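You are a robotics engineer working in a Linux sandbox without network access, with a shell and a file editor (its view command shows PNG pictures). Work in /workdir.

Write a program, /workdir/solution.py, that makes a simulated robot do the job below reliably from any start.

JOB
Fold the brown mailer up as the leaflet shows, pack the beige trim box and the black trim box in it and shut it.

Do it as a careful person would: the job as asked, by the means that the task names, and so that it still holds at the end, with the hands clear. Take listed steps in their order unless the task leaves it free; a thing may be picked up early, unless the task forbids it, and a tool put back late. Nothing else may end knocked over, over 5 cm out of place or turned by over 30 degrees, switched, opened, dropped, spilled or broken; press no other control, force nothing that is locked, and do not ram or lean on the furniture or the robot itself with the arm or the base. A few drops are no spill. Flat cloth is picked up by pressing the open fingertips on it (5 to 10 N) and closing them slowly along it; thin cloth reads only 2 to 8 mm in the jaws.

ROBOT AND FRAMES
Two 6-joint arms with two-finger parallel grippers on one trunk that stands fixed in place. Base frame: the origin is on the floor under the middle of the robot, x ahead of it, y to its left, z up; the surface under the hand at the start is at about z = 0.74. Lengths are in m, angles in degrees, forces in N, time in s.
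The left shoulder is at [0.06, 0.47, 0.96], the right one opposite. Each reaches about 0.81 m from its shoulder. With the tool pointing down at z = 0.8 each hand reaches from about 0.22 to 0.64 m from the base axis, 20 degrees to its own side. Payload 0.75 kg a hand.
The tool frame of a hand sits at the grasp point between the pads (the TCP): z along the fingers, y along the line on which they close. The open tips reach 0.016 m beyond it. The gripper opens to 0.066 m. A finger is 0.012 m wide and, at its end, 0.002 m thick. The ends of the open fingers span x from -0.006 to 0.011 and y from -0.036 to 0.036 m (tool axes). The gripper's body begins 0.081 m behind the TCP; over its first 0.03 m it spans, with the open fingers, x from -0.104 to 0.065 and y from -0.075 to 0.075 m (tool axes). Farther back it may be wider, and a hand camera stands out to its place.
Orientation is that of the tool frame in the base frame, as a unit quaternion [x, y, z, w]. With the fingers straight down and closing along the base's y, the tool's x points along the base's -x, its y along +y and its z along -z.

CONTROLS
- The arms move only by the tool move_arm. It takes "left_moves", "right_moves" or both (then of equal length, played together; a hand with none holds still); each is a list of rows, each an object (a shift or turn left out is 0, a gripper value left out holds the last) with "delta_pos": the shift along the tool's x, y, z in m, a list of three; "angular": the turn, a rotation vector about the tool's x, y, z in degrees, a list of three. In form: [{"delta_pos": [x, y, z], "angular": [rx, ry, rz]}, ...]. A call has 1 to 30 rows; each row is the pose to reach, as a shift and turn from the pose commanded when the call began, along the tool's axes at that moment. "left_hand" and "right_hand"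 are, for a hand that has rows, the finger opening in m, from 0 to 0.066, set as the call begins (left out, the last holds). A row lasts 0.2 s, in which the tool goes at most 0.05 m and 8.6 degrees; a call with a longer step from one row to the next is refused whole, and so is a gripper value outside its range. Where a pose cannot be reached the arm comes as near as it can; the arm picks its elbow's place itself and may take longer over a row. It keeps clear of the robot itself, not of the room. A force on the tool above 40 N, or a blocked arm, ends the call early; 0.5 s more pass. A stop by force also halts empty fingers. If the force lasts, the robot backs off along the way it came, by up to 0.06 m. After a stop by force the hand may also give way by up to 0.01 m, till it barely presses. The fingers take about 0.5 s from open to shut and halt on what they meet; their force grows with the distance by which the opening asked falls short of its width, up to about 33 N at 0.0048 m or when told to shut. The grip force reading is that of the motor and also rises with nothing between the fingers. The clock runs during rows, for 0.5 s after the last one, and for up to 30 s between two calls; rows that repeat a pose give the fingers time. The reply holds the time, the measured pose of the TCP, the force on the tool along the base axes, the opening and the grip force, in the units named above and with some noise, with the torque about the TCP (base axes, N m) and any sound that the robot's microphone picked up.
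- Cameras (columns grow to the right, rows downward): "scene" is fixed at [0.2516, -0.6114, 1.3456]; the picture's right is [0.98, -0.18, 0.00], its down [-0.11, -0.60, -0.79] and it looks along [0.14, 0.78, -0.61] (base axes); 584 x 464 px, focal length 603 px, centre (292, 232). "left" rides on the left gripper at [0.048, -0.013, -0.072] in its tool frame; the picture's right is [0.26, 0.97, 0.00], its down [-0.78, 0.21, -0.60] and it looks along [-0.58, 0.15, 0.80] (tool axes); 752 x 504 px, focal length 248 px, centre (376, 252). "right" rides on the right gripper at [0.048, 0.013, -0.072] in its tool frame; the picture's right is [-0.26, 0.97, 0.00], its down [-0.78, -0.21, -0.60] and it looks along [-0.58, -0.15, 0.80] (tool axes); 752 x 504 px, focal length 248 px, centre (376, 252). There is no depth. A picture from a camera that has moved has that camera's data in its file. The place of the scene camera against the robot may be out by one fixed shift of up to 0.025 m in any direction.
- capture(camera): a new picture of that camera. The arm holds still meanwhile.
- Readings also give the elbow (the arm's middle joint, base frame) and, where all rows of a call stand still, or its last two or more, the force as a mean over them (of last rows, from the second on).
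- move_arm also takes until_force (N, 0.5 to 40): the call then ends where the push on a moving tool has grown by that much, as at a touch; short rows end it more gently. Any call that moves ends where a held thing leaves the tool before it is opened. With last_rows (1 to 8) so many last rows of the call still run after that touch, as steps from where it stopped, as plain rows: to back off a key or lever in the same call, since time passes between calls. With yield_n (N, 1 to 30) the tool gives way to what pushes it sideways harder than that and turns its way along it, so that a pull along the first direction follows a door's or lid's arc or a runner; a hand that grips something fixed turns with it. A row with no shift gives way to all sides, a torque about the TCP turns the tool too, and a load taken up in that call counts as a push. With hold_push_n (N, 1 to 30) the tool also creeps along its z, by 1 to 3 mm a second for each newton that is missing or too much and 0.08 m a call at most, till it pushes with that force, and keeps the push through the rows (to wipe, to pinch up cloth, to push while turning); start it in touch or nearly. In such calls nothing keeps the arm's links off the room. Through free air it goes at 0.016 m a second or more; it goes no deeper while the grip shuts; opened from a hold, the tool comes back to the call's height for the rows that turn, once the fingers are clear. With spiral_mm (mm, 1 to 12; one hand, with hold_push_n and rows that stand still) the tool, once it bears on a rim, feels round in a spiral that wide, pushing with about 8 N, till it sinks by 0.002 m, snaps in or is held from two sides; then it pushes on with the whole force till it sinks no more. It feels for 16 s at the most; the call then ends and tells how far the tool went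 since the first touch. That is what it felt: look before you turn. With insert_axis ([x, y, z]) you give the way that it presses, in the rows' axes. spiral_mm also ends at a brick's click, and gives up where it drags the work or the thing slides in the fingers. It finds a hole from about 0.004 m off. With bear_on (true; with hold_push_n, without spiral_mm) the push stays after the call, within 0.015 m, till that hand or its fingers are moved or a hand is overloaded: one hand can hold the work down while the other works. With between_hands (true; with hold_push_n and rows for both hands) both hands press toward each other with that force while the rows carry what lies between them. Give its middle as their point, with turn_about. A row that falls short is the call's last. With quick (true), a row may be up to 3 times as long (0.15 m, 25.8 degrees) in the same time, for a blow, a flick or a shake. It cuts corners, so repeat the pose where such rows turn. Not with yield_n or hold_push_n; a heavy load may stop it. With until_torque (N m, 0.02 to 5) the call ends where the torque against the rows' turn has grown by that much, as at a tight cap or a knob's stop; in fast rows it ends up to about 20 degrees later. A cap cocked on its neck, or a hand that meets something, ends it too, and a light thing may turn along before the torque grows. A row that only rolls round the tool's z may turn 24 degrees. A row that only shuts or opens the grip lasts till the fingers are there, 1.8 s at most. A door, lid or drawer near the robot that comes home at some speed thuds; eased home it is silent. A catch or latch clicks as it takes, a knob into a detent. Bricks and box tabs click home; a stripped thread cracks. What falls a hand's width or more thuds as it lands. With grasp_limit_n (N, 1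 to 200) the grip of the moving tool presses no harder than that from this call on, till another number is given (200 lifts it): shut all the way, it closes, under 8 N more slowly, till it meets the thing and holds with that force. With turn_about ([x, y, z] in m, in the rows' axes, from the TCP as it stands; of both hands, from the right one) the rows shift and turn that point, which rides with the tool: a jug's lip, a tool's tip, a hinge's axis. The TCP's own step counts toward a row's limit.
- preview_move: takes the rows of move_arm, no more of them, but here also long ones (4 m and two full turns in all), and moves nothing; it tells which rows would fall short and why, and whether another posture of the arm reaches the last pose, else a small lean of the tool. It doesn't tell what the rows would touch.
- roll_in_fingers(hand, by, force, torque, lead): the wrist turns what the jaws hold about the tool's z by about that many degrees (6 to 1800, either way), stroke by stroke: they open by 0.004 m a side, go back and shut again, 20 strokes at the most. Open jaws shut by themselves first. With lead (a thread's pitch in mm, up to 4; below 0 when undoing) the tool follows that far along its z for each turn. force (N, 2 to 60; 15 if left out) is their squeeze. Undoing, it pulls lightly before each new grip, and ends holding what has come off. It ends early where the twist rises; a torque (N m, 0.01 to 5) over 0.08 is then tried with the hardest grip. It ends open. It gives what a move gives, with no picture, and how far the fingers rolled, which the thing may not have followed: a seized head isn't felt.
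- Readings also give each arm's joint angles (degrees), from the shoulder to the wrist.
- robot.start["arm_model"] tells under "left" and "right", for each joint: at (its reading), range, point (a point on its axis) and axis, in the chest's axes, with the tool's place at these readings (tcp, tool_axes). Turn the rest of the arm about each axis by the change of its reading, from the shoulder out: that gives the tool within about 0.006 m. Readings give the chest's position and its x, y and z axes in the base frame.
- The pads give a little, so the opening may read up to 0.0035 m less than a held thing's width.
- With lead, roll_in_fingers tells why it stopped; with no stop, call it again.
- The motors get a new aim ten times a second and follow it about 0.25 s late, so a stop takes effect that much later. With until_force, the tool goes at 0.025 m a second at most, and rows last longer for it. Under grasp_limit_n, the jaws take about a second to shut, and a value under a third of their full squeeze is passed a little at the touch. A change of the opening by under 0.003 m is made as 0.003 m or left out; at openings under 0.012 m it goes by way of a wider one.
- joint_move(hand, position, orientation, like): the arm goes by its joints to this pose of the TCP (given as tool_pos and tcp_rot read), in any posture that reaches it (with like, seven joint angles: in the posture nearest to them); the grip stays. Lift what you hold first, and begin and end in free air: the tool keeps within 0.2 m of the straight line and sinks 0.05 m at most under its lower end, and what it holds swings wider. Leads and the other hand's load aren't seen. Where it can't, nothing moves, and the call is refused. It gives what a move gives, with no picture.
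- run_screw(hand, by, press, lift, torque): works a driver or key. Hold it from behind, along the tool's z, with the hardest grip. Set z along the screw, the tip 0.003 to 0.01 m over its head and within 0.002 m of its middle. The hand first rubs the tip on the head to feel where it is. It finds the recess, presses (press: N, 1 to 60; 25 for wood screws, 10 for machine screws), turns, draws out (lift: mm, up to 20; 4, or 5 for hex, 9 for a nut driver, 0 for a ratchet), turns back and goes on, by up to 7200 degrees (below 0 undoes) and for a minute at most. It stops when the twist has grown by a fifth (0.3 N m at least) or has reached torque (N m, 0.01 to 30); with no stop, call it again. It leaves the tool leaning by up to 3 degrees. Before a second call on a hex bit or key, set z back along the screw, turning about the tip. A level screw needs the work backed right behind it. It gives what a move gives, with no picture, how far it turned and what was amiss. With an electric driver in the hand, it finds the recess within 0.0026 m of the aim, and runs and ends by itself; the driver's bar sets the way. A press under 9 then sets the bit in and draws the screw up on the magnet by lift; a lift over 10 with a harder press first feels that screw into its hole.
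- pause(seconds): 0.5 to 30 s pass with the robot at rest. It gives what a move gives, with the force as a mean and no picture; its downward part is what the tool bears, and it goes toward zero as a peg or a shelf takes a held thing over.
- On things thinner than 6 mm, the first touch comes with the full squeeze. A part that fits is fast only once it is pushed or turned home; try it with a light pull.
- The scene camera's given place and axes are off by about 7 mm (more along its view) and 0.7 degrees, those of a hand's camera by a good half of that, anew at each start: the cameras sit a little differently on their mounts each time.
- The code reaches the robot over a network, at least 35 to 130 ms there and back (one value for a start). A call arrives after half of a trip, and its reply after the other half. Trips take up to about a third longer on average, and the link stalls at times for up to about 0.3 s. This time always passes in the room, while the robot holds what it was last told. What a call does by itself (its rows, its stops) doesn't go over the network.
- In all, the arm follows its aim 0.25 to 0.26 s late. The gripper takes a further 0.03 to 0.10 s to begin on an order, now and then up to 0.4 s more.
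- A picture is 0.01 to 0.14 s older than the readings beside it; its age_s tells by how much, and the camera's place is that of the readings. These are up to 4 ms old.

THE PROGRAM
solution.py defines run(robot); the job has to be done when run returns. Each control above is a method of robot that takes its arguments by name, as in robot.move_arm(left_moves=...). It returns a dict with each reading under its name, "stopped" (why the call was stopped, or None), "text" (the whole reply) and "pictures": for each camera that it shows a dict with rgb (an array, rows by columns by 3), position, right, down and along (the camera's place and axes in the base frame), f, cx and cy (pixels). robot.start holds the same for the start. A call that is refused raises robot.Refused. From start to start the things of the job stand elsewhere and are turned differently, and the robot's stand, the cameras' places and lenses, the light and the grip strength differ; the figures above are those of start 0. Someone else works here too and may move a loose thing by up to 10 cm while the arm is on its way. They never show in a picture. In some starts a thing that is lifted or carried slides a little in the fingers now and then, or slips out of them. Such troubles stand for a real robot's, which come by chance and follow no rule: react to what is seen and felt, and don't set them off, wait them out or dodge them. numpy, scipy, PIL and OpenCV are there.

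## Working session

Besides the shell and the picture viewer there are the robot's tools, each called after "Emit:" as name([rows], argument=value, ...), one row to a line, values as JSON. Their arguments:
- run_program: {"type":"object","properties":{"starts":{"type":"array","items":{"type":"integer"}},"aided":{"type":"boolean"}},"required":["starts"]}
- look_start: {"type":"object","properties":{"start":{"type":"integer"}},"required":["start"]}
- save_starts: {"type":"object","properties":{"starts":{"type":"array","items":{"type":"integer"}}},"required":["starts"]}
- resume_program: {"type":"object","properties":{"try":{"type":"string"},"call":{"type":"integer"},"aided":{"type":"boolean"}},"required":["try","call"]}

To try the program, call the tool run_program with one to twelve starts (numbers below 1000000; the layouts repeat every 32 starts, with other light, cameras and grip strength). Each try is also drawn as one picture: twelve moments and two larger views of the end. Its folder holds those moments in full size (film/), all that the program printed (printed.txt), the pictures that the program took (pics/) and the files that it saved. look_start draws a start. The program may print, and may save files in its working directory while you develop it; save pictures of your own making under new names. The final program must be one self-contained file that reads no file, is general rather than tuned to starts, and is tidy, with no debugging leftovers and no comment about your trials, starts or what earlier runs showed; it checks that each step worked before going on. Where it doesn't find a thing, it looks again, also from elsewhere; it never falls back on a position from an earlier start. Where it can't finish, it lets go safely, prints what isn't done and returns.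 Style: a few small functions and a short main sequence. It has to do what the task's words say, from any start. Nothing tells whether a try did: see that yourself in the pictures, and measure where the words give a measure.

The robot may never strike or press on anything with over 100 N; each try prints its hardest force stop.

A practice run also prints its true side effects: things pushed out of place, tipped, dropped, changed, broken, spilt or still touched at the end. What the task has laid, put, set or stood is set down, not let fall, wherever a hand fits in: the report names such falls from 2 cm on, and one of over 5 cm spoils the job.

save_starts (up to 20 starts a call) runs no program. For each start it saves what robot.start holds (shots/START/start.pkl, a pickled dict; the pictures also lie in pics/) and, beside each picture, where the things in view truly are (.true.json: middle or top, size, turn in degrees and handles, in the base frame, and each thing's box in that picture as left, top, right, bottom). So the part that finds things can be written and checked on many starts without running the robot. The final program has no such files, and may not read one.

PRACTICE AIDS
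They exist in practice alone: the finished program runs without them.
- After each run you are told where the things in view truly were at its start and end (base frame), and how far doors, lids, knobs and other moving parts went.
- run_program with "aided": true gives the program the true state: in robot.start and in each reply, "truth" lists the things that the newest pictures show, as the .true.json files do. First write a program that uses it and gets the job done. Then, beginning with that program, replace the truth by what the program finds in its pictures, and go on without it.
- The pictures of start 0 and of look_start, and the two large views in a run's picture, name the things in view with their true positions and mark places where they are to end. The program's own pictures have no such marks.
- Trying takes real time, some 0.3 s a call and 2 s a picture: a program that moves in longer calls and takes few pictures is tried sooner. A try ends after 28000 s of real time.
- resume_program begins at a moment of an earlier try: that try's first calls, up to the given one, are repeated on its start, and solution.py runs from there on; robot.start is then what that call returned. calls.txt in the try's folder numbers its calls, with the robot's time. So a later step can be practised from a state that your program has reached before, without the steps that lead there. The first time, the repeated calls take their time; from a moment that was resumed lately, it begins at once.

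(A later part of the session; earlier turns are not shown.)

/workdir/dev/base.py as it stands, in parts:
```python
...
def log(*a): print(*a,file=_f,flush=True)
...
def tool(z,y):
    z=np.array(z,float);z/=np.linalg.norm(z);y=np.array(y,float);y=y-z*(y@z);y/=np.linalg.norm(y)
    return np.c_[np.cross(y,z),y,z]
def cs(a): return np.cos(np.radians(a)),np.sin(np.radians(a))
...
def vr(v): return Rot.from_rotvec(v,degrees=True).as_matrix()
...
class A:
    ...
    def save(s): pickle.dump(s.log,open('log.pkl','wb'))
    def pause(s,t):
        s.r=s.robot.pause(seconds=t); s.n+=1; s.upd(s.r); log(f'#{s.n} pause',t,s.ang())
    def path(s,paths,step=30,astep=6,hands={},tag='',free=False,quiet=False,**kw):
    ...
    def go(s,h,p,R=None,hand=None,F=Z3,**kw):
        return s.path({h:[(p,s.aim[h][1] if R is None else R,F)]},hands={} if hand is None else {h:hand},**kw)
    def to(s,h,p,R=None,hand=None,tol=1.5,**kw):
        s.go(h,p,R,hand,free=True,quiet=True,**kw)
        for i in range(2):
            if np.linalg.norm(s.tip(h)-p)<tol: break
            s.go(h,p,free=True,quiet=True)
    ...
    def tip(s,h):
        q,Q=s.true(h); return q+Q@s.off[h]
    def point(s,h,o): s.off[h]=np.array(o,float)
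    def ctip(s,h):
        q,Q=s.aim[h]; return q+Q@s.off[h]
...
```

```bash
cd /workdir && ls && ls dev && ls runs | tail -5 && cat mk.sh o.sh && cat dev/base.py
```

```text
cal006.pkl
dev
geo.py
lay.py
mk.sh
mont.py
o.sh
pics
rect.py
runs
shots
solution.py
start0
t1.py
t2.py
t3.py
t4.py
t5.py
t6.py
t7.py
t8.py
base.py
clear.py
e1.py
e2.py
e3.py
e4.py
e5.py
e6.py
e7.py
e8.py
e9.py
kin0.py
model.py
trk0.py
023_start18
024_start18
025_start18
026_start18
027_start18
#!/bin/bash
cd /workdir; cat dev/kin0.py dev/model.py dev/clear.py dev/base.py "$@" > solution.py
#!/bin/bash
d=$(ls -d /workdir/runs/* | tail -1); cat $d/out.txt | tail -${1:-200}; tail -5 $d/printed.txt
import numpy as np, pickle, cv2
np.set_printoptions(suppress=True,precision=2,linewidth=200)
H=('left','right')
_f=open('out.txt','w')
def log(*a): print(*a,file=_f,flush=True)
def fmt(v,n=0): return '('+' '.join(f'{x:.{n}f}' for x in v)+')'
def pose(r,h): return np.array(r[h+'_tool_pos'])*1000, Rot.from_quat(r[h+'_tcp_rot']).as_matrix()
def tool(z,y):
    z=np.array(z,float);z/=np.linalg.norm(z);y=np.array(y,float);y=y-z*(y@z);y/=np.linalg.norm(y)
    return np.c_[np.cross(y,z),y,z]
def cs(a): return np.cos(np.radians(a)),np.sin(np.radians(a))
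def rv(R): return Rot.from_matrix(R).as_rotvec(degrees=True)
def vr(v): return Rot.from_rotvec(v,degrees=True).as_matrix()
TIP=np.array([2.5,0,16])
BAND=np.array([.08,.52,.38,.15,.2,.3]); KP=np.array([80,230,235,50,70,28.])
OFF={'left':np.array([1.87,0.27,0.16,-3.36,-1.91,1.22]),'right':np.array([-2.45,0.58,-1.35,4.23,3.96,-1.21])}
SHORT={'front wall':'front','back wall':'back','lid':'lid','tuck flap':'tuck'}
for n,s_ in (('left','L'),('right','R')):
    for k,v in {'front ear':'fear','back ear':'bear','outer wall':'outer','wall top':'top','inner wall':'inner','lid wing':'wing'}.items(): SHORT[n+' '+k]=v+s_
Z3=np.zeros(3)
def bend(h,q,pt,F):
    _,_,o,ax=fk(h,q,True); return np.degrees(np.cross(ax,pt-o)@F/1000/KP)
class A:
    def __init__(s,robot):
        s.robot=robot; s.r=robot.start; s.log=[]
        s.cmd={h:pose(s.r,h) for h in H}; s.off={h:TIP for h in H}
        s.aim={h:s.true(h) for h in H}; s.dir={h:np.zeros(6) for h in H}; s.q={h:jq(s.r,h) for h in H}; s.F={h:Z3 for h in H}; s.b={h:np.zeros(6) for h in H}
        s.T={}; s.A={}; s.shown={}; s.upd(s.r); s.bias={h:np.zeros(6) for h in H}; s.n=0
    def sync(s):
        for h in H:
            t=pose(s.r,h); s.r=s.robot.joint_move(hand=h,position=s.r[h+'_tool_pos'],orientation=s.r[h+'_tcp_rot'],like=s.r[h+'_joint angles']); s.cmd[h]=t
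    def true(s,h): return fk(h,jq(s.r,h)+OFF[h])
    def upd(s,r):
        for t in r.get('truth',[]):
            s.T[t['name']]=t
            if 'now' in t: s.A[SHORT[t['name'][13:]]]=t['now']
    def ang(s,full=False):
        m=s.T['brown mailer']; now=dict(s.A,M='%d,%d,%d/%d'%(*np.round(np.array(m['centre'])*1000),m['yaw'])+(' t%d'%m['tilt'] if m['tilt'] else ''))
        o=[f'{k}={v if k=="M" else round(v)}' for k,v in now.items() if (v!=s.shown.get(k) if k=='M' else abs(v-(0 if full else s.shown.get(k,0)))>0.9)]
        s.shown.update({k:v for k,v in now.items() if any(x.startswith(k+'=') for x in o)}); return ' '.join(o)
    def near(s,lim=4):
        c=clearance({h:handpts(h,*s.true(h),s.r[h+'_opening']*1000,jq(s.r,h)+OFF[h]) for h in H},s.c(),s.Rm(),s.A,lim)
        return ' '.join(f'{k}:{v:.0f}' for k,v in c.items() if not(k.endswith('/base') and k[2]=='f'))
    def cap(s,c,tag=''):
        r=s.robot.capture(camera=c); s.upd(r); s.n+=1; s.log.append(dict(tag=tag,cam=c,pic=r['pictures'][c],r={k:v for k,v in s.r.items() if k!='pictures'},truth=r.get('truth')))
        log(f'#{s.n} cap',c,tag,s.ang()); return r['pictures'][c]
    def save(s): pickle.dump(s.log,open('log.pkl','wb'))
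    def pause(s,t):
        s.r=s.robot.pause(seconds=t); s.n+=1; s.upd(s.r); log(f'#{s.n} pause',t,s.ang())
    def path(s,paths,step=30,astep=6,hands={},tag='',free=False,quiet=False,**kw):
        if free:
            paths={h:v+v[-1:] for h,v in paths.items()}
            for h in paths: s.q[h]=jq(s.r,h)
        n=len(next(iter(paths.values()))); rows={h:[] for h in paths}
        prev={h:(s.ctip(h),s.aim[h][1],s.F[h]) for h in paths}
        for i in range(n):
            tg={h:(np.array(paths[h][i][0],float),paths[h][i][1],np.array(paths[h][i][2],float) if len(paths[h][i])>2 else Z3) for h in paths}
            k=int(max(max(1,np.ceil(np.linalg.norm(tg[h][0]-prev[h][0])/step-1e-6),np.ceil(np.linalg.norm(rv(prev[h][1].T@tg[h][1]))/astep-1e-6),np.ceil(np.linalg.norm(tg[h][2]-prev[h][2])/3-1e-6)) for h in paths))
            for h in paths:
                v=rv(prev[h][1].T@tg[h][1])
                for j in range(1,k+1):
                    R=prev[h][1]@vr(v*j/k); pt=prev[h][0]+(tg[h][0]-prev[h][0])*j/k; p=pt-R@s.off[h]; F=prev[h][2]+(tg[h][2]-prev[h][2])*j/k
                    qs=[ik(h,p,R,f) for f in (0,1)]
                    if qs[0] is None: log('UNREACH',h,p); s.save(); raise SystemExit
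                    q=min(qs,key=lambda q:abs(q-OFF[h]-s.q[h]).sum())-OFF[h]; b=bend(h,q+OFF[h],pt,F)
                    s.dir[h]=np.clip(s.dir[h]+(q-s.q[h]+(b-s.b[h]))/0.15,-1,1); s.q[h]=q; s.b[h]=b
                    rows[h].append((fk(h,q-s.bias[h]+BAND*s.dir[h]+b),(p,R),F))
            prev=tg
        N=len(next(iter(rows.values())))
        for i in range(0,N,30):
            a={}
            for h in paths:
                p0,R0=s.cmd[h]
                a[h+'_moves']=[dict(delta_pos=list(R0.T@(p-p0)/1000),angular=list(rv(R0.T@R))) for (p,R),_,_ in rows[h][i:i+30]]
                if h in hands: a[h+'_hand']=hands[h]/1000
            s.r=s.robot.move_arm(**a,**kw); s.upd(s.r); s.n+=1
            extra=[l for l in s.r['text'].split('\n') if not any(l.startswith(p) for p in ('t:','left_','right_','chest','left joints','right joints','stops so'))]
            for h in paths:
                s.cmd[h],s.aim[h],s.F[h]=rows[h][i:i+30][-1]
                if not quiet or extra: log(f'#{s.n}',tag,h[0],fmt(s.loc(s.tip(h))),'e'+fmt(s.Rm().T@(s.tip(h)-s.ctip(h))),'F'+fmt(s.Rm().T@s.r[h+'_wrist_force']),'W%.1f'%s.waist(h),*(['g%.1f'%(s.r[h+'_opening']*1000)] if h in hands or 1<s.r[h+'_opening']*1000<65.5 else []),*(['q'+fmt(s.q[h][3:])] if abs(s.q[h][4])<15 or abs(s.q[h][5])>155 else []),*extra,s.ang(),'|',s.near() if h==list(paths)[-1] else '')
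                if 'short' in s.r['text']: log(s.q[h]); s.save(); raise SystemExit
                if s.r['stopped']: s.cmd[h]=pose(s.r,h); s.aim[h]=s.true(h); s.q[h]=jq(s.r,h); s.F[h]=Z3
            if s.r['stopped']: break
        if free and not s.r['stopped']:
            for h in paths: s.bias[h]+=0.7*np.clip(jq(s.r,h)-s.q[h],-1,1)
        return s.r
    def go(s,h,p,R=None,hand=None,F=Z3,**kw):
        return s.path({h:[(p,s.aim[h][1] if R is None else R,F)]},hands={} if hand is None else {h:hand},**kw)
    def to(s,h,p,R=None,hand=None,tol=1.5,**kw):
        s.go(h,p,R,hand,free=True,quiet=True,**kw)
        for i in range(2):
            if np.linalg.norm(s.tip(h)-p)<tol: break
            s.go(h,p,free=True,quiet=True)
    def waist(s,h):
        q=ik(h,*s.cmd[h])[0]; p=s.tip(h)-[60,470 if h=='left' else -470,0]
        return 80*np.radians(q-jq(s.r,h)[0])/np.hypot(*p[:2])*1000
    def tip(s,h):
        q,Q=s.true(h); return q+Q@s.off[h]
    def point(s,h,o): s.off[h]=np.array(o,float)
    def ctip(s,h):
        q,Q=s.aim[h]; return q+Q@s.off[h]
    def Rm(s): return rz(np.radians(s.T['brown mailer']['yaw']))
    def c(s): return np.r_[np.array(s.T['brown mailer']['centre'][:2])*1000,740]
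    def loc(s,p): return np.round(s.Rm().T@(p-s.c()),1)
    def P(s,u,v,w): return s.c()+s.Rm()@[u,v,w]
    def D(s,u,v,w): return s.Rm()@[u,v,w]
```

```bash
cd /workdir && cat dev/kin0.py dev/model.py dev/clear.py dev/e8.py
```

```text
import numpy as np
from scipy.spatial.transform import Rotation as Rot
def rx(a): c,s=np.cos(a),np.sin(a); return np.array([[1,0,0],[0,c,-s],[0,s,c]])
def ry(a): c,s=np.cos(a),np.sin(a); return np.array([[c,0,s],[0,1,0],[-s,0,c]])
def rz(a): c,s=np.cos(a),np.sin(a); return np.array([[c,-s,0],[s,c,0],[0,0,1]])
def fk(h,q,full=False):
    s=-1 if h=='left' else 1; q=np.radians(q)
    sh=np.array([60,-470*s,960.]); R1=rz(s*q[0]); R2=R1@ry(q[1]); el=sh+R2@[59.55,0,300]
    R3=R2@ry(q[2]); wr=el+R3@[0,0,300]; R4=R3@rz(s*q[3]); R5=R4@ry(q[4]); R6=R5@rz(s*q[5]); p=wr+R6@[0,0,199.7]
    if full: return p,R6,np.array([sh,sh,el,wr,wr,wr]),np.array([[0,0,s],R1[:,1],R1[:,1],s*R3[:,2],R4[:,1],s*R5[:,2]])
    return p,R6
def ik(h,p,R,flip=False):
    s=-1 if h=='left' else 1
    w=p-199.7*R[:,2]-np.array([60,-470*s,960.]); a=np.arctan2(w[1],w[0]); r=np.hypot(w[0],w[1]); d=np.hypot(r,w[2]); L=np.hypot(59.55,300)
    if d>L+300: return None
    o=np.arctan2(59.55,300); q2=np.arctan2(r,w[2])-np.arccos((L*L+d*d-9e4)/(2*L*d))-o; q3=np.pi-np.arccos((L*L+9e4-d*d)/(600*L))+o
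    M=(rz(a)@ry(q2+q3)).T@R; q5=np.arccos(np.clip(M[2,2],-1,1)); q4=np.arctan2(M[1,2],M[0,2]); q6=np.arctan2(M[2,1],-M[2,0])
    if flip: q5=-q5; q4-=np.pi*np.sign(q4); q6-=np.pi*np.sign(q6)
    return np.degrees([s*a,q2,q3,s*q4,q5,s*q6])
def jq(r,h): return np.delete(r[h+'_joint angles'],2)
TH=2.6
def mirror(half): return half+[(-u,v) for u,v in half[::-1]]
PANELS={'base':(None,None,0,mirror([(88.2,54.1),(88.2,-54.1)])),
 'front':('base',(0,-1),54.1,mirror([(85,-54.1),(85,-116.5),(9.5,-116.5),(8.2,-111.7),(4.7,-108.3)])),
 'back':('base',(0,1),54.1,mirror([(85,117.1),(85,54.1)])),
 'lid':('back',(0,1),117.1,mirror([(77,221.7),(77,117.1)])),
 'tuck':('lid',(0,1),221.7,mirror([(50,279),(58.5,277.3),(66,272.4),(70.8,265.3),(72.5,257),(72.5,221.7)]))}
for n,s in (('L',-1),('R',1)):
    def side(pts,t=1): return [(s*u,t*v) for u,v in pts][::s*t]
    ear=[(85,115),(108,114),(133.5,99.5),(133.5,61),(130,57),(85,57)]
    PANELS['wing'+n]=('lid',(s,0),77,side([(77,215),(130,196),(130,165),(122.5,152.5),(112,140.5),(101,130),(89,122.5),(77,119)]))
    PANELS['fear'+n]=('front',(s,0),85,side(ear,-1)); PANELS['bear'+n]=('back',(s,0),85,side(ear))
    PANELS['outer'+n]=('base',(s,0),88.2,side([(88.2,55),(151.3,55),(151.3,-55),(88.2,-55)]))
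    PANELS['top'+n]=('outer'+n,(s,0),151.3,side([(151.3,51.5),(158,51.5),(158,-51.5),(151.3,-51.5)]))
    h=[(158,51.5),(217.5,48),(217.5,39),(221,37),(221,20),(217.5,18)]
    PANELS['inner'+n]=('top'+n,(s,0),158,side(h+[(u,-v) for u,v in h[::-1]]))
def frames(ang):
    F={}
    for n,(par,e,d,_) in PANELS.items():
        if par is None: F[n]=(np.eye(3),np.zeros(3)); continue
        h=np.array([e[0]*d,e[1]*d,TH/2]); R=Rot.from_rotvec(np.array([e[1],-e[0],0])*ang.get(n,0),degrees=True).as_matrix()
        Rp,tp=F[par]; F[n]=(Rp@R,tp+Rp@(h-R@h))
    return F
from scipy.spatial import cKDTree
import cv2
def _prism(secs,step=4):
    out=[]
    for (z0,*a),(z1,*b) in zip(secs,secs[1:]):
        for t in np.linspace(0,1,int(abs(z1-z0)/step)+2):
            x0,x1,y0,y1=np.array(a)*(1-t)+np.array(b)*t; xs=np.linspace(x0,x1,int(abs(x1-x0)/step)+2); ys=np.linspace(y0,y1,int(abs(y1-y0)/step)+2)
            X,Y=np.meshgrid(xs,ys); m=np.ones(X.shape,bool)
            if 0<t<1: m[1:-1,1:-1]=0
            out.append(np.c_[X[m],Y[m],X[m]*0+z0+(z1-z0)*t])
    return np.vstack(out)
FING=_prism([(16,-3.5,8.5,0,2),(-40,-21,25,5,24),(-60,-26,28,6,27),(-81,-18,20,6,26)],3)
PARTS={'rail':_prism([(-81,-28,28,-76,76),(-105,-28,28,-76,76)]),'body':_prism([(-105,-38,22,-25,25),(-165,-38,25,-32,32),(-225,-25,25,-35,35)]),
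 'd405':_prism([(-98,-104,-80,-25,25),(-122,-112,-40,-25,25),(-142,-85,-40,-25,25)])}
CAM=_prism([(-72,50,62,-10,10),(-84,25,67,-12,12),(-95,25,58,-12,12)])
def handpts(h,p,R,g,q=None):
    d={k:v for k,v in PARTS.items()}; d['cam']=CAM+[0,-13 if h=='left' else 13,0]
    d['f+']=FING+[0,g/2,0]; d['f-']=d['f+']*[1,-1,1]
    d={k:v@R.T+p for k,v in d.items()}
    if q is not None:
        J=fk(h,q,True)[2]; a,b=J[2],J[3]; t=np.linspace(0,1,40)[:,None]; ax=(b-a)/300; n1=np.cross(ax,[0,0,1]); n1/=np.linalg.norm(n1); n2=np.cross(ax,n1)
        d['arm']=np.vstack([a+(b-a)*t+28*(np.cos(f)*n1+np.sin(f)*n2) for f in np.arange(0,6.28,.4)])
    return d
_PP={}
for n,(_,_,_,poly) in PANELS.items():
    poly=np.array(poly,'f4'); g=np.mgrid[poly[:,0].min():poly[:,0].max():3,poly[:,1].min():poly[:,1].max():3].reshape(2,-1).T
    g=[q for q in g if cv2.pointPolygonTest(poly,tuple(map(float,q)),False)>0]
    for a,b in zip(poly,np.roll(poly,-1,0)): g+=list(np.linspace(a,b,int(np.linalg.norm(b-a)/2)+2))
    _PP[n]=np.c_[np.array(g),np.full(len(g),TH/2)]
def clearance(hands,c,Rm,ang,lim=12):
    F=frames(ang); names=[];pts=[]
    for n,(R,t) in F.items(): pts.append((_PP[n]@R.T+t)@Rm.T+c); names+=[n]*len(_PP[n])
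    T=cKDTree(np.vstack(pts)); out={}
    for h,d in hands.items():
        for k,v in d.items():
            dd,i=T.query(v,distance_upper_bound=lim+1.3)
            for j in np.where(np.isfinite(dd))[0]:
                key=f'{h[0]}.{k}/{names[i[j]]}'; out[key]=min(out.get(key,99),dd[j]-1.3)
            if k[0]!='f' and v[:,2].min()-740<lim: out[f'{h[0]}.{k}/table']=v[:,2].min()-740
            t=np.linalg.norm(np.maximum(v[:,[0,2]]-[170,840],0),axis=1).min()
            if t<25: out[f'{h[0]}.{k}/trunk']=t
    if len(hands)==2:
        for k,v in hands['left'].items():
            T=cKDTree(v)
            for m,w in hands['right'].items():
                t=T.query(w,distance_upper_bound=30)[0].min()
                if t<30: out[f'l.{k}/r.{m}']=t
    return out
def pinch_up(a,h,edge,e,sg,press=15,grip=7,top=35,lean=0,gap=5,astep=8):
    """edge (u,v), outward direction e; sg: sign of the tool's y at the outer finger"""
    P,D=a.P,a.D; e3=D(*e,0); ax=np.cross(e3,[0,0,1]); c,s=cs(lean)
    R0=tool(-s*ax-[0,0,c],sg*e3); R0=vr(-ax*2.3)@R0
    a.point(h,[2.5,-sg*17,16]); at=P(*edge,0)+e3*(gap-50)
    a.to(h,at+[0,0,30],R0,66); a.to(h,at+[0,0,10]); a.go(h,at,step=3,quiet=True)
    a.go(h,at+[0,0,2],F=[0,0,-press],quiet=True)
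    a.path({h:[(a.ctip(h),R0,[0,0,-press])]*3},hands={h:0},grasp_limit_n=grip,tag=f'shut {press} {grip} {top} {gap} {astep}'); log(a.r[h+'_gripper_force'])
    g=a.r[h+'_opening']*1000; a.point(h,[2.5,-sg*g/2,16]); b=a.ctip(h)
    a.go(h,b,vr(ax*top)@R0,F=[0,0,-press],tag=f'up',astep=astep,quick=astep>8); log(a.r[h+'_gripper_force'])
    a.go(h,b,F=[0,0,-2],hand=66,quiet=True); a.go(h,b+[0,0,40],R0)
def run(robot):
    a=A(robot); P,D=a.P,a.D
    RL=tool(D(0.45,-0.2,-1),D(-1,0,0)); RR=tool(D(0,0,-1),D(0,-1,0))
    a.path({'left':[(P(-10,15,100),RL)]},hands={'left':0.0},free=True)
    a.to('left',P(-10,15,40));a.to('left',P(-10,15,12)); a.go('left',P(-10,15,1),step=3); a.go('left',P(-10,15,3),F=[0,0,-8])
    a.go('left',a.ctip('left')+[32,0,0],step=10,F=[4,0,-8])
    a.go('left',a.tip('left')+[0,0,30]); a.go('left',P(-200,0,100))
    a.go('right',P(60,-70,80),RR)
    for press,grip,top,gap,astep in ((15,7,10,5,8),(22,12,10,5,8),(15,7,20,5,20),(22,12,20,5,20),(22,12,20,12,20),(26,18,30,5,20)):
        pinch_up(a,'right',(40,-116.5),(0,-1),1,press,grip,top,0,gap,astep); log('set',a.A['front'])
        if a.A['front']>5: break
    if a.A['front']<3: a.save(); return
    a.go('left',P(-50,-5,60));a.to('left',P(-50,-5,12)); a.go('left',P(-50,-5,1),step=3); a.go('left',P(-50,-5,3),F=[0,0,-22])
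    RR=tool(D(-0.25,0.15,-1),D(0,-1,-0.15)); a.point('right',[2.5,33,16])
    def at(th,r,N=0,u=45): c,s=cs(th); return P(u,-54.1-r*c,r*s),RR,D(0,c*N,-s*N)
    a.path({'right':[at(25,85)]}); a.to('right',at(8,70)[0]); a.go('right',at(0,68)[0],step=3); a.path({'right':[at(0,60,5)]},step=4)
    for k in range(15,121,15): a.path({'right':[at(k,50,5*(k<50))]},tag=str(k))
    for k in (105,90,75,60): a.path({'right':[at(k,50)]},tag=str(k))
    a.save()
```

View /workdir/start0/pics/000_scene.png

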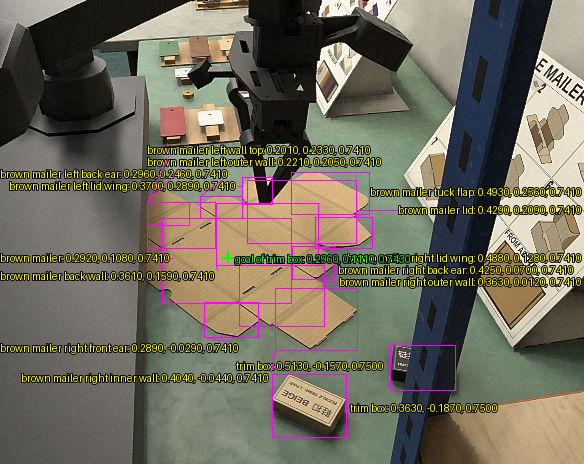

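```bash
cd /workdir && ./o.sh 70 && ls pics && cat dev/trk0.py && cat mont.py && cat shots/18/pics/000_scene.true.json | head -80
```

```text
#1  l (-11 13 100) e(-1 -2 -0) F(-3 -4 2) W-0.2 g0.0 M=350,3,741/-99 | 
#4  l (-10 15 3) e(-0 0 2) F(-7 -8 5) W-0.0  | 
#5  l (-10 16 3) e(0 1 0) F(-1 -2 10) W-0.0 M=350,2,741/-99 | 
#6  l (-11 19 2) e(4 -2 -0) F(-4 -12 10) W-4.3 M=375,0,741/-100 | 
#7  l (-12 18 26) e(-3 -0 -6) F(-0 0 -5) W0.8 M=376,1,742/-100 | 
#8  l (-199 0 97) e(1 0 -3) F(3 8 -3) W0.3  | 
#9  r (62 -69 77) e(2 1 -3) F(9 -2 1) W-0.1  | 
#18 shut 15 7 10 5 8 r (39 -69 -0) e(0 2 -2) F(-2 -0 18) W0.7 g60.9 M=375,0,742/-100 | r.f+/front:-1 r.f-/front:-0
7.2
#19 up r (39 -55 0) e(1 2 -2) F(4 -1 16) W0.4 g60.9 front=10 | r.f+/front:-1 r.f-/front:0
6.9
#21  r (39 -59 40) e(-0 -1 -3) F(-10 3 -3) W0.8 front=0 M=376,0,742/-100 | 
set 0.0
#28 shut 22 12 10 5 8 r (39 -70 -1) e(-1 1 -3) F(-8 3 25) W1.2 g61.3 M=375,0,742/-100 | r.f+/front:0 r.f-/front:0
12.3
#29 up r (39 -55 -0) e(-1 2 -3) F(6 -1 23) W0.5 g61.2 front=10 | r.f+/front:-0 r.f-/front:0
11.7
#31  r (39 -58 37) e(-1 -1 -6) F(-11 3 -3) W0.9 front=0 M=376,0,742/-100 | 
set 0.0
#38 shut 15 7 20 5 20 r (40 -69 -1) e(-0 1 -3) F(-6 3 17) W1.2 g61.5 M=375,0,742/-100 | r.f+/front:0 r.f-/front:0
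5.5
#39 up r (42 -49 -2) e(2 6 -4) F(8 -3 3) W2.1 g38.4 stopped in row 1 (right hand): the held thing left the tool; the commanded pose is now the measured one M=373,0,742/-100 | r.f-/front:-1
0.1
#41  r (37 -64 40) e(-4 -5 -2) F(-10 3 -4) W0.3 M=377,1,742/-100 | 
set 0.1
#48 shut 22 12 20 5 20 r (42 -69 -1) e(2 2 -3) F(-6 1 23) W0.5 g61.4  | r.f+/front:0 r.f-/front:0
12.2
#49 up r (42 -55 0) e(2 3 -2) F(8 -3 24) W-0.6 g61.0 front=19 M=377,1,741/-100 | r.f+/front:-1 r.f-/front:0
11.2
#51  r (42 -59 39) e(0 -1 -4) F(-12 2 -3) W0.1 front=3 M=378,2,742/-100 | 
set 2.7
#59 shut 22 12 20 12 20 r (40 -74 -1) e(2 4 -3) F(-0 2 21) W1.6 g53.7 front=1 M=377,1,742/-100 t1 | r.f+/front:1 r.f-/front:0
12.2
#60 up r (40 -53 -3) e(2 11 -5) F(-1 4 17) W3.0 g31.2 M=373,1,742/-100 t1 | r.f-/front:-1
0.1
#62  r (42 -67 41) e(-1 -1 -2) F(-10 3 -3) W0.2 front=2 M=376,4,742/-101 | 
set 2.4
#71 shut 26 18 30 5 20 r (41 -69 -1) e(1 1 -3) F(-5 0 28) W-0.1 g60.6 M=375,4,742/-101 | r.f+/front:0 r.f-/front:0
15.1
#72 up r (41 -56 1) e(1 2 -1) F(9 -3 29) W-1.0 g59.5 front=31 M=375,4,741/-101 | r.f+/front:-1 r.f-/front:-0
12.4
#74  r (40 -59 40) e(-0 -1 -3) F(-11 4 -4) W0.0 front=7 M=376,4,742/-101 | 
set 7.4
#75  l (-48 -6 57) e(2 -1 -3) F(-5 -9 1) W0.4  | l.cam/r.d405:19
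#79  l (-50 -4 6) e(1 1 5) F(-2 -5 3) W0.6  | 
#80  l (-50 -4 3) e(0 1 -0) F(3 8 22) W0.3 M=376,4,741/-101 | 
#81  r (46 -129 35) e(1 3 -1) F(-9 3 -4) W0.9  | r.rail/trunk:17
#82  r (43 -125 21) e(-2 -2 12) F(1 -1 3) W-1.2 right hand out of reach, approached as far as the arm can: row 1 (row 1: the arm would meet the robot's body; short by 0.007 m and 0.0 degrees)  | r.rail/trunk:11
[ 68.67  35.29  98.83 -13.84  27.57  -5.08]
avg.png
f004_0.png
f004_1.png
f004_10.png
f004_11.png
f004_12.png
f004_13.png
f004_14.png
f004_15.png
f004_16.png
f004_17.png
f004_2.png
f004_3.png
f004_4.png
f004_5.png
f004_6.png
f004_7.png
f004_8.png
f004_9.png
f005_0.png
f005_1.png
f005_2.png
f005_3.png
f005_4.png
f005_5.png
f005_6.png
lay0.png
lay1.png
m.png
m2.png
r5.png
r6.png
r9.png
# flat-blank camera fit (development)
import numpy as np, cv2, pickle, json
from scipy.spatial.transform import Rotation as Rot
from scipy.ndimage import map_coordinates
TH=2.6
HALF=[(0,279),(50,279),(58.5,277.3),(66,272.4),(70.8,265.3),(72.5,257),(72.5,221.7),(77,221.7),(77,215),(130,196),(130,166),(122,153),(112,140.5),(101,130),(89,122.5),(77,119),(77,117),(85,117),(85,115),(108,114),(133.5,99.5),(133.5,59),(131,57),(88,57),(88,55),(151,55),(151,51.5),(217.5,48),(217.5,39),(221,37),(221,20),(217.5,18)]
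HALF+= [(u,-v) for u,v in HALF[:16:-1]]+[(85,-116.5),(9.5,-116.5),(8.2,-111.7),(4.7,-108.3),(0,-107)]
OUT=np.array(HALF+[(-u,v) for u,v in HALF[-2:0:-1]],float)  # clockwise
def samples(poly,step=4,minlen=5):
    P=[];N=[]
    for a,b in zip(poly,np.roll(poly,-1,0)):
        L=np.linalg.norm(b-a)
        if L<minlen: continue
        t=(b-a)/L; n=np.array([-t[1],t[0]]); k=max(1,int(L/step))
        for s in (np.arange(k)+.5)/k: P.append(a+(b-a)*s);N.append(n)
    return np.array(P),np.array(N)
SP,SN=samples(OUT)
ok=~((abs(SP[:,0])>86)&(abs(SP[:,0])<135)&(abs(abs(SP[:,1])-56)<2.5)); SP,SN=SP[ok],SN[ok]
def cardness(rgb):
    f=rgb.astype('f4')+4
    return cv2.GaussianBlur((f[...,0]-f[...,1]),(0,0),0.7), f
def proj(P,R,c,pic):
    q=(P-c)@R
    return np.stack([pic['f']*q[:,0]/q[:,2]+pic['cx']-.5,pic['f']*q[:,1]/q[:,2]+pic['cy']-.5],1),q[:,2]
def cam(pic):
    R=np.c_[pic['right'],pic['down'],pic['along']]; return Rot.from_matrix(R).as_matrix(),np.array(pic['position'])*1000
def fit(pic,M,yaw,ranges=(40,25,12,6,3,2),draw=None,sig=(12,5)):
    Rm=Rot.from_euler('z',yaw,degrees=True).as_matrix(); R0,c0=cam(pic); R0=Rm.T@R0; c0=Rm.T@(c0-np.array([M[0]*1000,M[1]*1000,740]))
    R,c=R0.copy(),c0.copy(); g,f=cardness(pic['rgb']); lum=f.mean(2); ch=g/cv2.GaussianBlur(lum,(0,0),.7)
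    dark=cv2.dilate((lum<0.35*np.median(lum[ch>0.12])).astype('u1'),np.ones((1,1)))
    Hh,W=lum.shape
    for rg in ranges:
      for it in range(2):
        facing=((c[:2]-SP)*SN).sum(1)>0
        P=np.c_[SP,np.where(facing,0,TH)]
        x,d=proj(P,R,c,pic); x2,_=proj(P+np.c_[-SN[:,1],SN[:,0],0*d],R,c,pic); x3,_=proj(P+np.c_[SN,0*d],R,c,pic)
        t=x2-x; n=np.c_[t[:,1],-t[:,0]]; n/=np.linalg.norm(n,axis=1)[:,None]; n*=np.sign(((x3-x)*n).sum(1))[:,None]
        s=np.arange(-rg-3,rg+3.1,0.5); X=x[:,None]+s[None,:,None]*n[:,None]
        pr=map_coordinates(g,[X[...,1],X[...,0]],order=1,mode='nearest'); dk=map_coordinates(dark,[X[...,1],X[...,0]],order=0,mode='constant',cval=1)
        pc=map_coordinates(ch,[X[...,1],X[...,0]],order=1,mode='nearest')
        gr=pr[:,4:-8]-pr[:,8:-4]; gr=gr*((dk[:,:-12]+dk[:,12:])==0)*(pc[:,:-12]>0.08)*(pc[:,12:]<0.02); ss=s[6:-6]
        k=np.argmax(gr*np.exp(-0.5*(ss/rg)**2),1); i=np.arange(len(k)); kk=np.clip(k,1,len(ss)-2)
        a,b,cc=gr[i,kk-1],gr[i,kk],gr[i,kk+1]; sub=np.clip(0.5*(a-cc)/np.minimum(a-2*b+cc,-1e-6),-1,1)*0.5
        off=ss[kk]+sub; good=(gr[i,k]>8)&(d>20)&(x[:,0]>3)&(x[:,0]<W-3)&(x[:,1]>3)&(x[:,1]<Hh-3)
        if good.sum()<15: return None
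        tgt=(x+off[:,None]*n)[good]; nn=n[good]; Pg=P[good]
        for gn in range(4):
            def res(dx):
                Rr=Rot.from_rotvec(dx[3:]).as_matrix()@R; cc=c+dx[:3]
                return ((proj(Pg,Rr,cc,pic)[0]-tgt)*nn).sum(1),np.r_[(cc-c0)/sig[0],Rot.from_matrix(Rr@R0.T).as_rotvec(degrees=True)/sig[1]]
            r,p=res(np.zeros(6)); e=np.diag([.01]*3+[1e-4]*3); J=np.array([(np.concatenate(res(v))-np.r_[r,p])/v.sum() for v in e]).T
            sc=max(0.5,rg/5); w=np.r_[1/(1+(r/sc)**2)/sc**2/4,np.ones(6)]
            Hs=J.T@(w[:,None]*J); dx=-np.linalg.solve(Hs,J.T@(w*np.r_[r,p])); R=Rot.from_rotvec(dx[3:]).as_matrix()@R; c=c+dx[:3]
    if draw:
        im=pic['rgb'].copy(); im=cv2.resize(im,None,fx=2,fy=2)
        for q,gd in zip(x,good):
            if np.all(np.abs(q)<2000): cv2.circle(im,tuple(int(v*2+.5) for v in q),1,(255,0,0) if gd else (0,0,255),-1)
        cv2.imwrite(draw,im[...,::-1])
    return dict(R=R,c=c,R0=R0,c0=c0,Rm=Rm,n=int((abs(r)<1).sum()),rms=np.median(abs(r)),sd=np.sqrt(np.diag(np.linalg.inv(Hs))),res=r,good=good,depth=d[good])
import sys,glob
from PIL import Image, ImageDraw
# mont.py run cols scale names...
run=sorted(glob.glob(f'/workdir/runs/{sys.argv[1]}*'))[-1] if sys.argv[1]!='-' else sorted(glob.glob('/workdir/runs/*'))[-1]
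cols=int(sys.argv[2]);sc=float(sys.argv[3]);fs=[]
for n in sys.argv[4:]:
    fs+=sorted(glob.glob(f'{run}/pics/{n}*.png')) or sorted(glob.glob(f'{run}/{n}*.png'))+sorted(glob.glob(f'{run}/{n}*.jpg'))
ims=[]
for f in fs:
    im=Image.open(f)
    if f.endswith('left.png') or f.endswith('right.png'): im=im.rotate(180)
    im=im.point(lambda v:int(255*(v/255)**0.7)).resize((int(im.width*sc),int(im.height*sc)),Image.LANCZOS)
    ImageDraw.Draw(im).text((4,4),f.split('/')[-1],fill=(255,255,0)); ims.append(im)
W=max(i.width for i in ims);Hh=max(i.height for i in ims)
o=Image.new('RGB',(W*cols,Hh*((len(ims)+cols-1)//cols)))
for i,im in enumerate(ims): o.paste(im,((i%cols)*W,(i//cols)*Hh))
o.save('/workdir/pics/m.png')
{"time_s": 0.0, "things": [{"name": "brown mailer", "centre": [0.35, 0.003, 0.741], "size": [0.176, 0.108, 0.003], "yaw": -99.0, "tilt": 0, "foot_top_z": [0.74, 0.743], "box": [290, 262, 368, 351]}, {"name": "trim box", "centre": [0.355, -0.294, 0.75], "size": [0.076, 0.042, 0.02], "yaw": -82.0, "tilt": 0, "foot_top_z": [0.74, 0.76], "box": [324, 181, 346, 209]}, {"name": "brown mailer inside", "top": [0.354, 0.003, 0.743], "size": [0.132, 0.081], "yaw": -99.0}, {"name": "trim box", "centre": [0.471, -0.305, 0.75], "size": [0.076, 0.042, 0.02], "yaw": 148.0, "tilt": 0, "foot_top_z": [0.74, 0.76], "box": [266, 174, 303, 203]}, {"name": "brown mailer front wall", "centre": [0.265, 0.017, 0.741], "moves": "turns", "axis": [0.15, 0.99, 0.0], "pivot": [0.296, 0.012, 0.741], "now": 0.0, "shut_open": [90.0, 0.0], "box": [352, 274, 400, 358]}, {"name": "brown mailer back wall", "centre": [0.434, -0.01, 0.741], "moves": "turns", "axis": [-0.15, -0.99, 0.0], "pivot": [0.403, -0.005, 0.741], "now": -0.0, "shut_open": [90.0, 0.0], "box": [255, 257, 313, 335]}, {"name": "brown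 mailer left outer wall", "centre": [0.368, 0.122, 0.741], "moves": "turns", "axis": [0.99, -0.15, 0.0], "pivot": [0.363, 0.091, 0.741], "now": -0.0, "shut_open": [90.0, 0.0], "box": [279, 336, 352, 385]}, {"name": "brown mailer right outer wall", "centre": [0.331, -0.115, 0.741], "moves": "turns", "axis": [-0.99, 0.15, 0.0], "pivot": [0.336, -0.084, 0.741], "now": -0.0, "shut_open": [90.0, 0.0], "box": [313, 240, 373, 273]}, {"name": "brown mailer left front ear", "centre": [0.283, 0.124, 0.741], "handles": [[0.29, 0.141, 0.741]], "moves": "turns", "axis": [0.99, -0.15, 0.0], "pivot": [0.277, 0.101, 0.741], "now": -0.0, "shut_open": [90.0, 0.0], "box": [350, 349, 388, 382]}, {"name": "brown mailer left back ear", "centre": [0.449, 0.098, 0.741], "handles": [[0.448, 0.116, 0.741]], "moves": "turns", "axis": [0.99, -0.15, 0.0], "pivot": [0.448, 0.074, 0.741], "now": 0.0, "shut_open": [90.0, 0.0], "box": [253, 327, 289, 359]}, {"name": "brown mailer right front ear", "centre": [0.25, -0.091, 0.741], "handles": [[0.251, -0.11, 0.741]], "moves": "turns", "axis": [-0.99, 0.15, 0.0], "pivot": [0.251, -0.067, 0.741], "now": -0.0, "shut_open": [90.0, 0.0], "box": [369, 257, 399, 281]}, {"name": "brown mailer right back ear", "centre": [0.416, -0.117, 0.741], "handles": [[0.409, -0.134, 0.741]], "moves": "turns", "axis": [-0.99, 0.15, 0.0], "pivot": [0.422, -0.094, 0.741], "now": 0.0, "shut_open": [90.0, 0.0], "box": [283, 242, 316, 263]}, {"name": "brown mailer left wall top", "centre": [0.373, 0.156, 0.741], "moves": "turns", "axis": [0.99, -0.15, 0.0], "pivot": [0.373, 0.153, 0.741], "now": 0.0, "shut_open": [90.0, 0.0], "box": [281, 368, 344, 387]}, {"name": "brown mailer right wall top", "centre": [0.326, -0.15, 0.741], "moves": "turns", "axis": [-0.99, 0.15, 0.0], "pivot":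 [0.326, -0.146, 0.741], "now": 0.0, "shut_open": [90.0, 0.0], "box": [322, 238, 371, 250]}, {"name": "brown mailer lid", "centre": [0.517, -0.023, 0.741], "moves": "turns", "axis": [-0.15, -0.99, 0.0], "pivot": [0.465, -0.015, 0.741], "now": -0.0, "shut_open": [90.0, 0.0], "box": [201, 250, 281, 323]}, {"name": "brown mailer left inner wall", "centre": [0.379, 0.19, 0.741], "handles": [[0.382, 0.213, 0.741]], "moves": "turns", "axis": [0.99, -0.15, 0.0], "pivot": [0.374, 0.16, 0.741], "now": 0.0, "shut_open": [90.0, 0.0], "box": [272, 372, 343, 424]}]}
```

```bash
cd /workdir && cat > dev/prim.py <<'EOF'
def pinch_up(a,h,edge,e,sg,press=15,grip=7,top=35,lean=0,gap=5,astep=8,dwell=0):
    """edge (u,v), outward direction e; sg: sign of the tool's y at the outer finger"""
    P,D=a.P,a.D; e3=D(*e,0); ax=np.cross(e3,[0,0,1]); c,s=cs(lean)
    R0=tool(-s*ax-[0,0,c],sg*e3); R0=vr(-ax*2.3)@R0
    a.point(h,[2.5,-sg*17,16]); at=P(*edge,0)+e3*(gap-50)
    a.to(h,at+[0,0,30],R0,66); a.to(h,at+[0,0,10]); a.go(h,at,step=3,quiet=True)
    a.go(h,at+[0,0,2],F=[0,0,-press],quiet=True)
    a.path({h:[(a.ctip(h),R0,[0,0,-press])]*3},hands={h:0},grasp_limit_n=grip,tag=f'shut {press} {grip} {top} {gap} {astep}')
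    g=a.r[h+'_opening']*1000; a.point(h,[2.5,-sg*g/2,16]); b=a.ctip(h)
    a.go(h,b,vr(ax*top)@R0,F=[0,0,-press],tag=f'up',astep=astep,quick=astep>8)
    if dwell: a.pause(dwell)
    a.go(h,b,F=[0,0,-2],hand=66,quiet=True); a.go(h,b+[0,0,40],R0,quiet=True)
def press(a,h,u,v,N,R=None,hand=None,hi=60):
    P=a.P
    a.go(h,P(u,v,hi),R,hand,quiet=True);a.to(h,P(u,v,12)); a.go(h,P(u,v,1),step=3,quiet=True); a.go(h,P(u,v,3),F=[0,0,-N],tag='press')
EOF
cat > dev/e10.py <<'EOF'
def run(robot):
    a=A(robot); P,D=a.P,a.D
    RL=tool(D(0.45,-0.2,-1),D(-1,0,0)); RR=tool(D(0,0,-1),D(0,-1,0))
    a.path({'left':[(P(-10,15,100),RL)]},hands={'left':0.0},free=True)
    press(a,'left',-10,15,8)
    a.go('left',a.ctip('left')+[58,0,0],step=10,F=[4,0,-8])
    a.go('left',a.tip('left')+[0,0,30]); a.go('left',P(-200,0,100))
    a.go('right',P(60,-70,80),RR)
    for pr,grip,top,gap,astep in ((26,18,30,5,20),(28,20,32,5,20)):
        pinch_up(a,'right',(40,-116.5),(0,-1),1,pr,grip,top,0,gap,astep,1); log('set',a.A['front'])
        if a.A['front']>5: break
    if a.A['front']<3: a.save(); return
    press(a,'left',-50,15,22)
    RR=tool(D(-0.25,0.15,-1),D(0,-1,-0.15)); a.point('right',[2.5,33,16])
    def at(th,r,N=0,u=35): c,s=cs(th); return P(u,-54.1-r*c,r*s),RR,D(0,c*N,-s*N)
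    a.path({'right':[at(25,85)]}); a.to('right',at(8,70)[0]); a.go('right',at(0,68)[0],step=3); a.path({'right':[at(0,60,3)]},step=4)
    for k in range(15,121,15): a.path({'right':[at(k,50,3*(k<50))]},tag=str(k))
    for k in (105,90,75,60): a.path({'right':[at(k,50)]},tag=str(k))
    a.save()
EOF
./mk.sh dev/prim.py dev/e10.py
```

```text
(no output)
```

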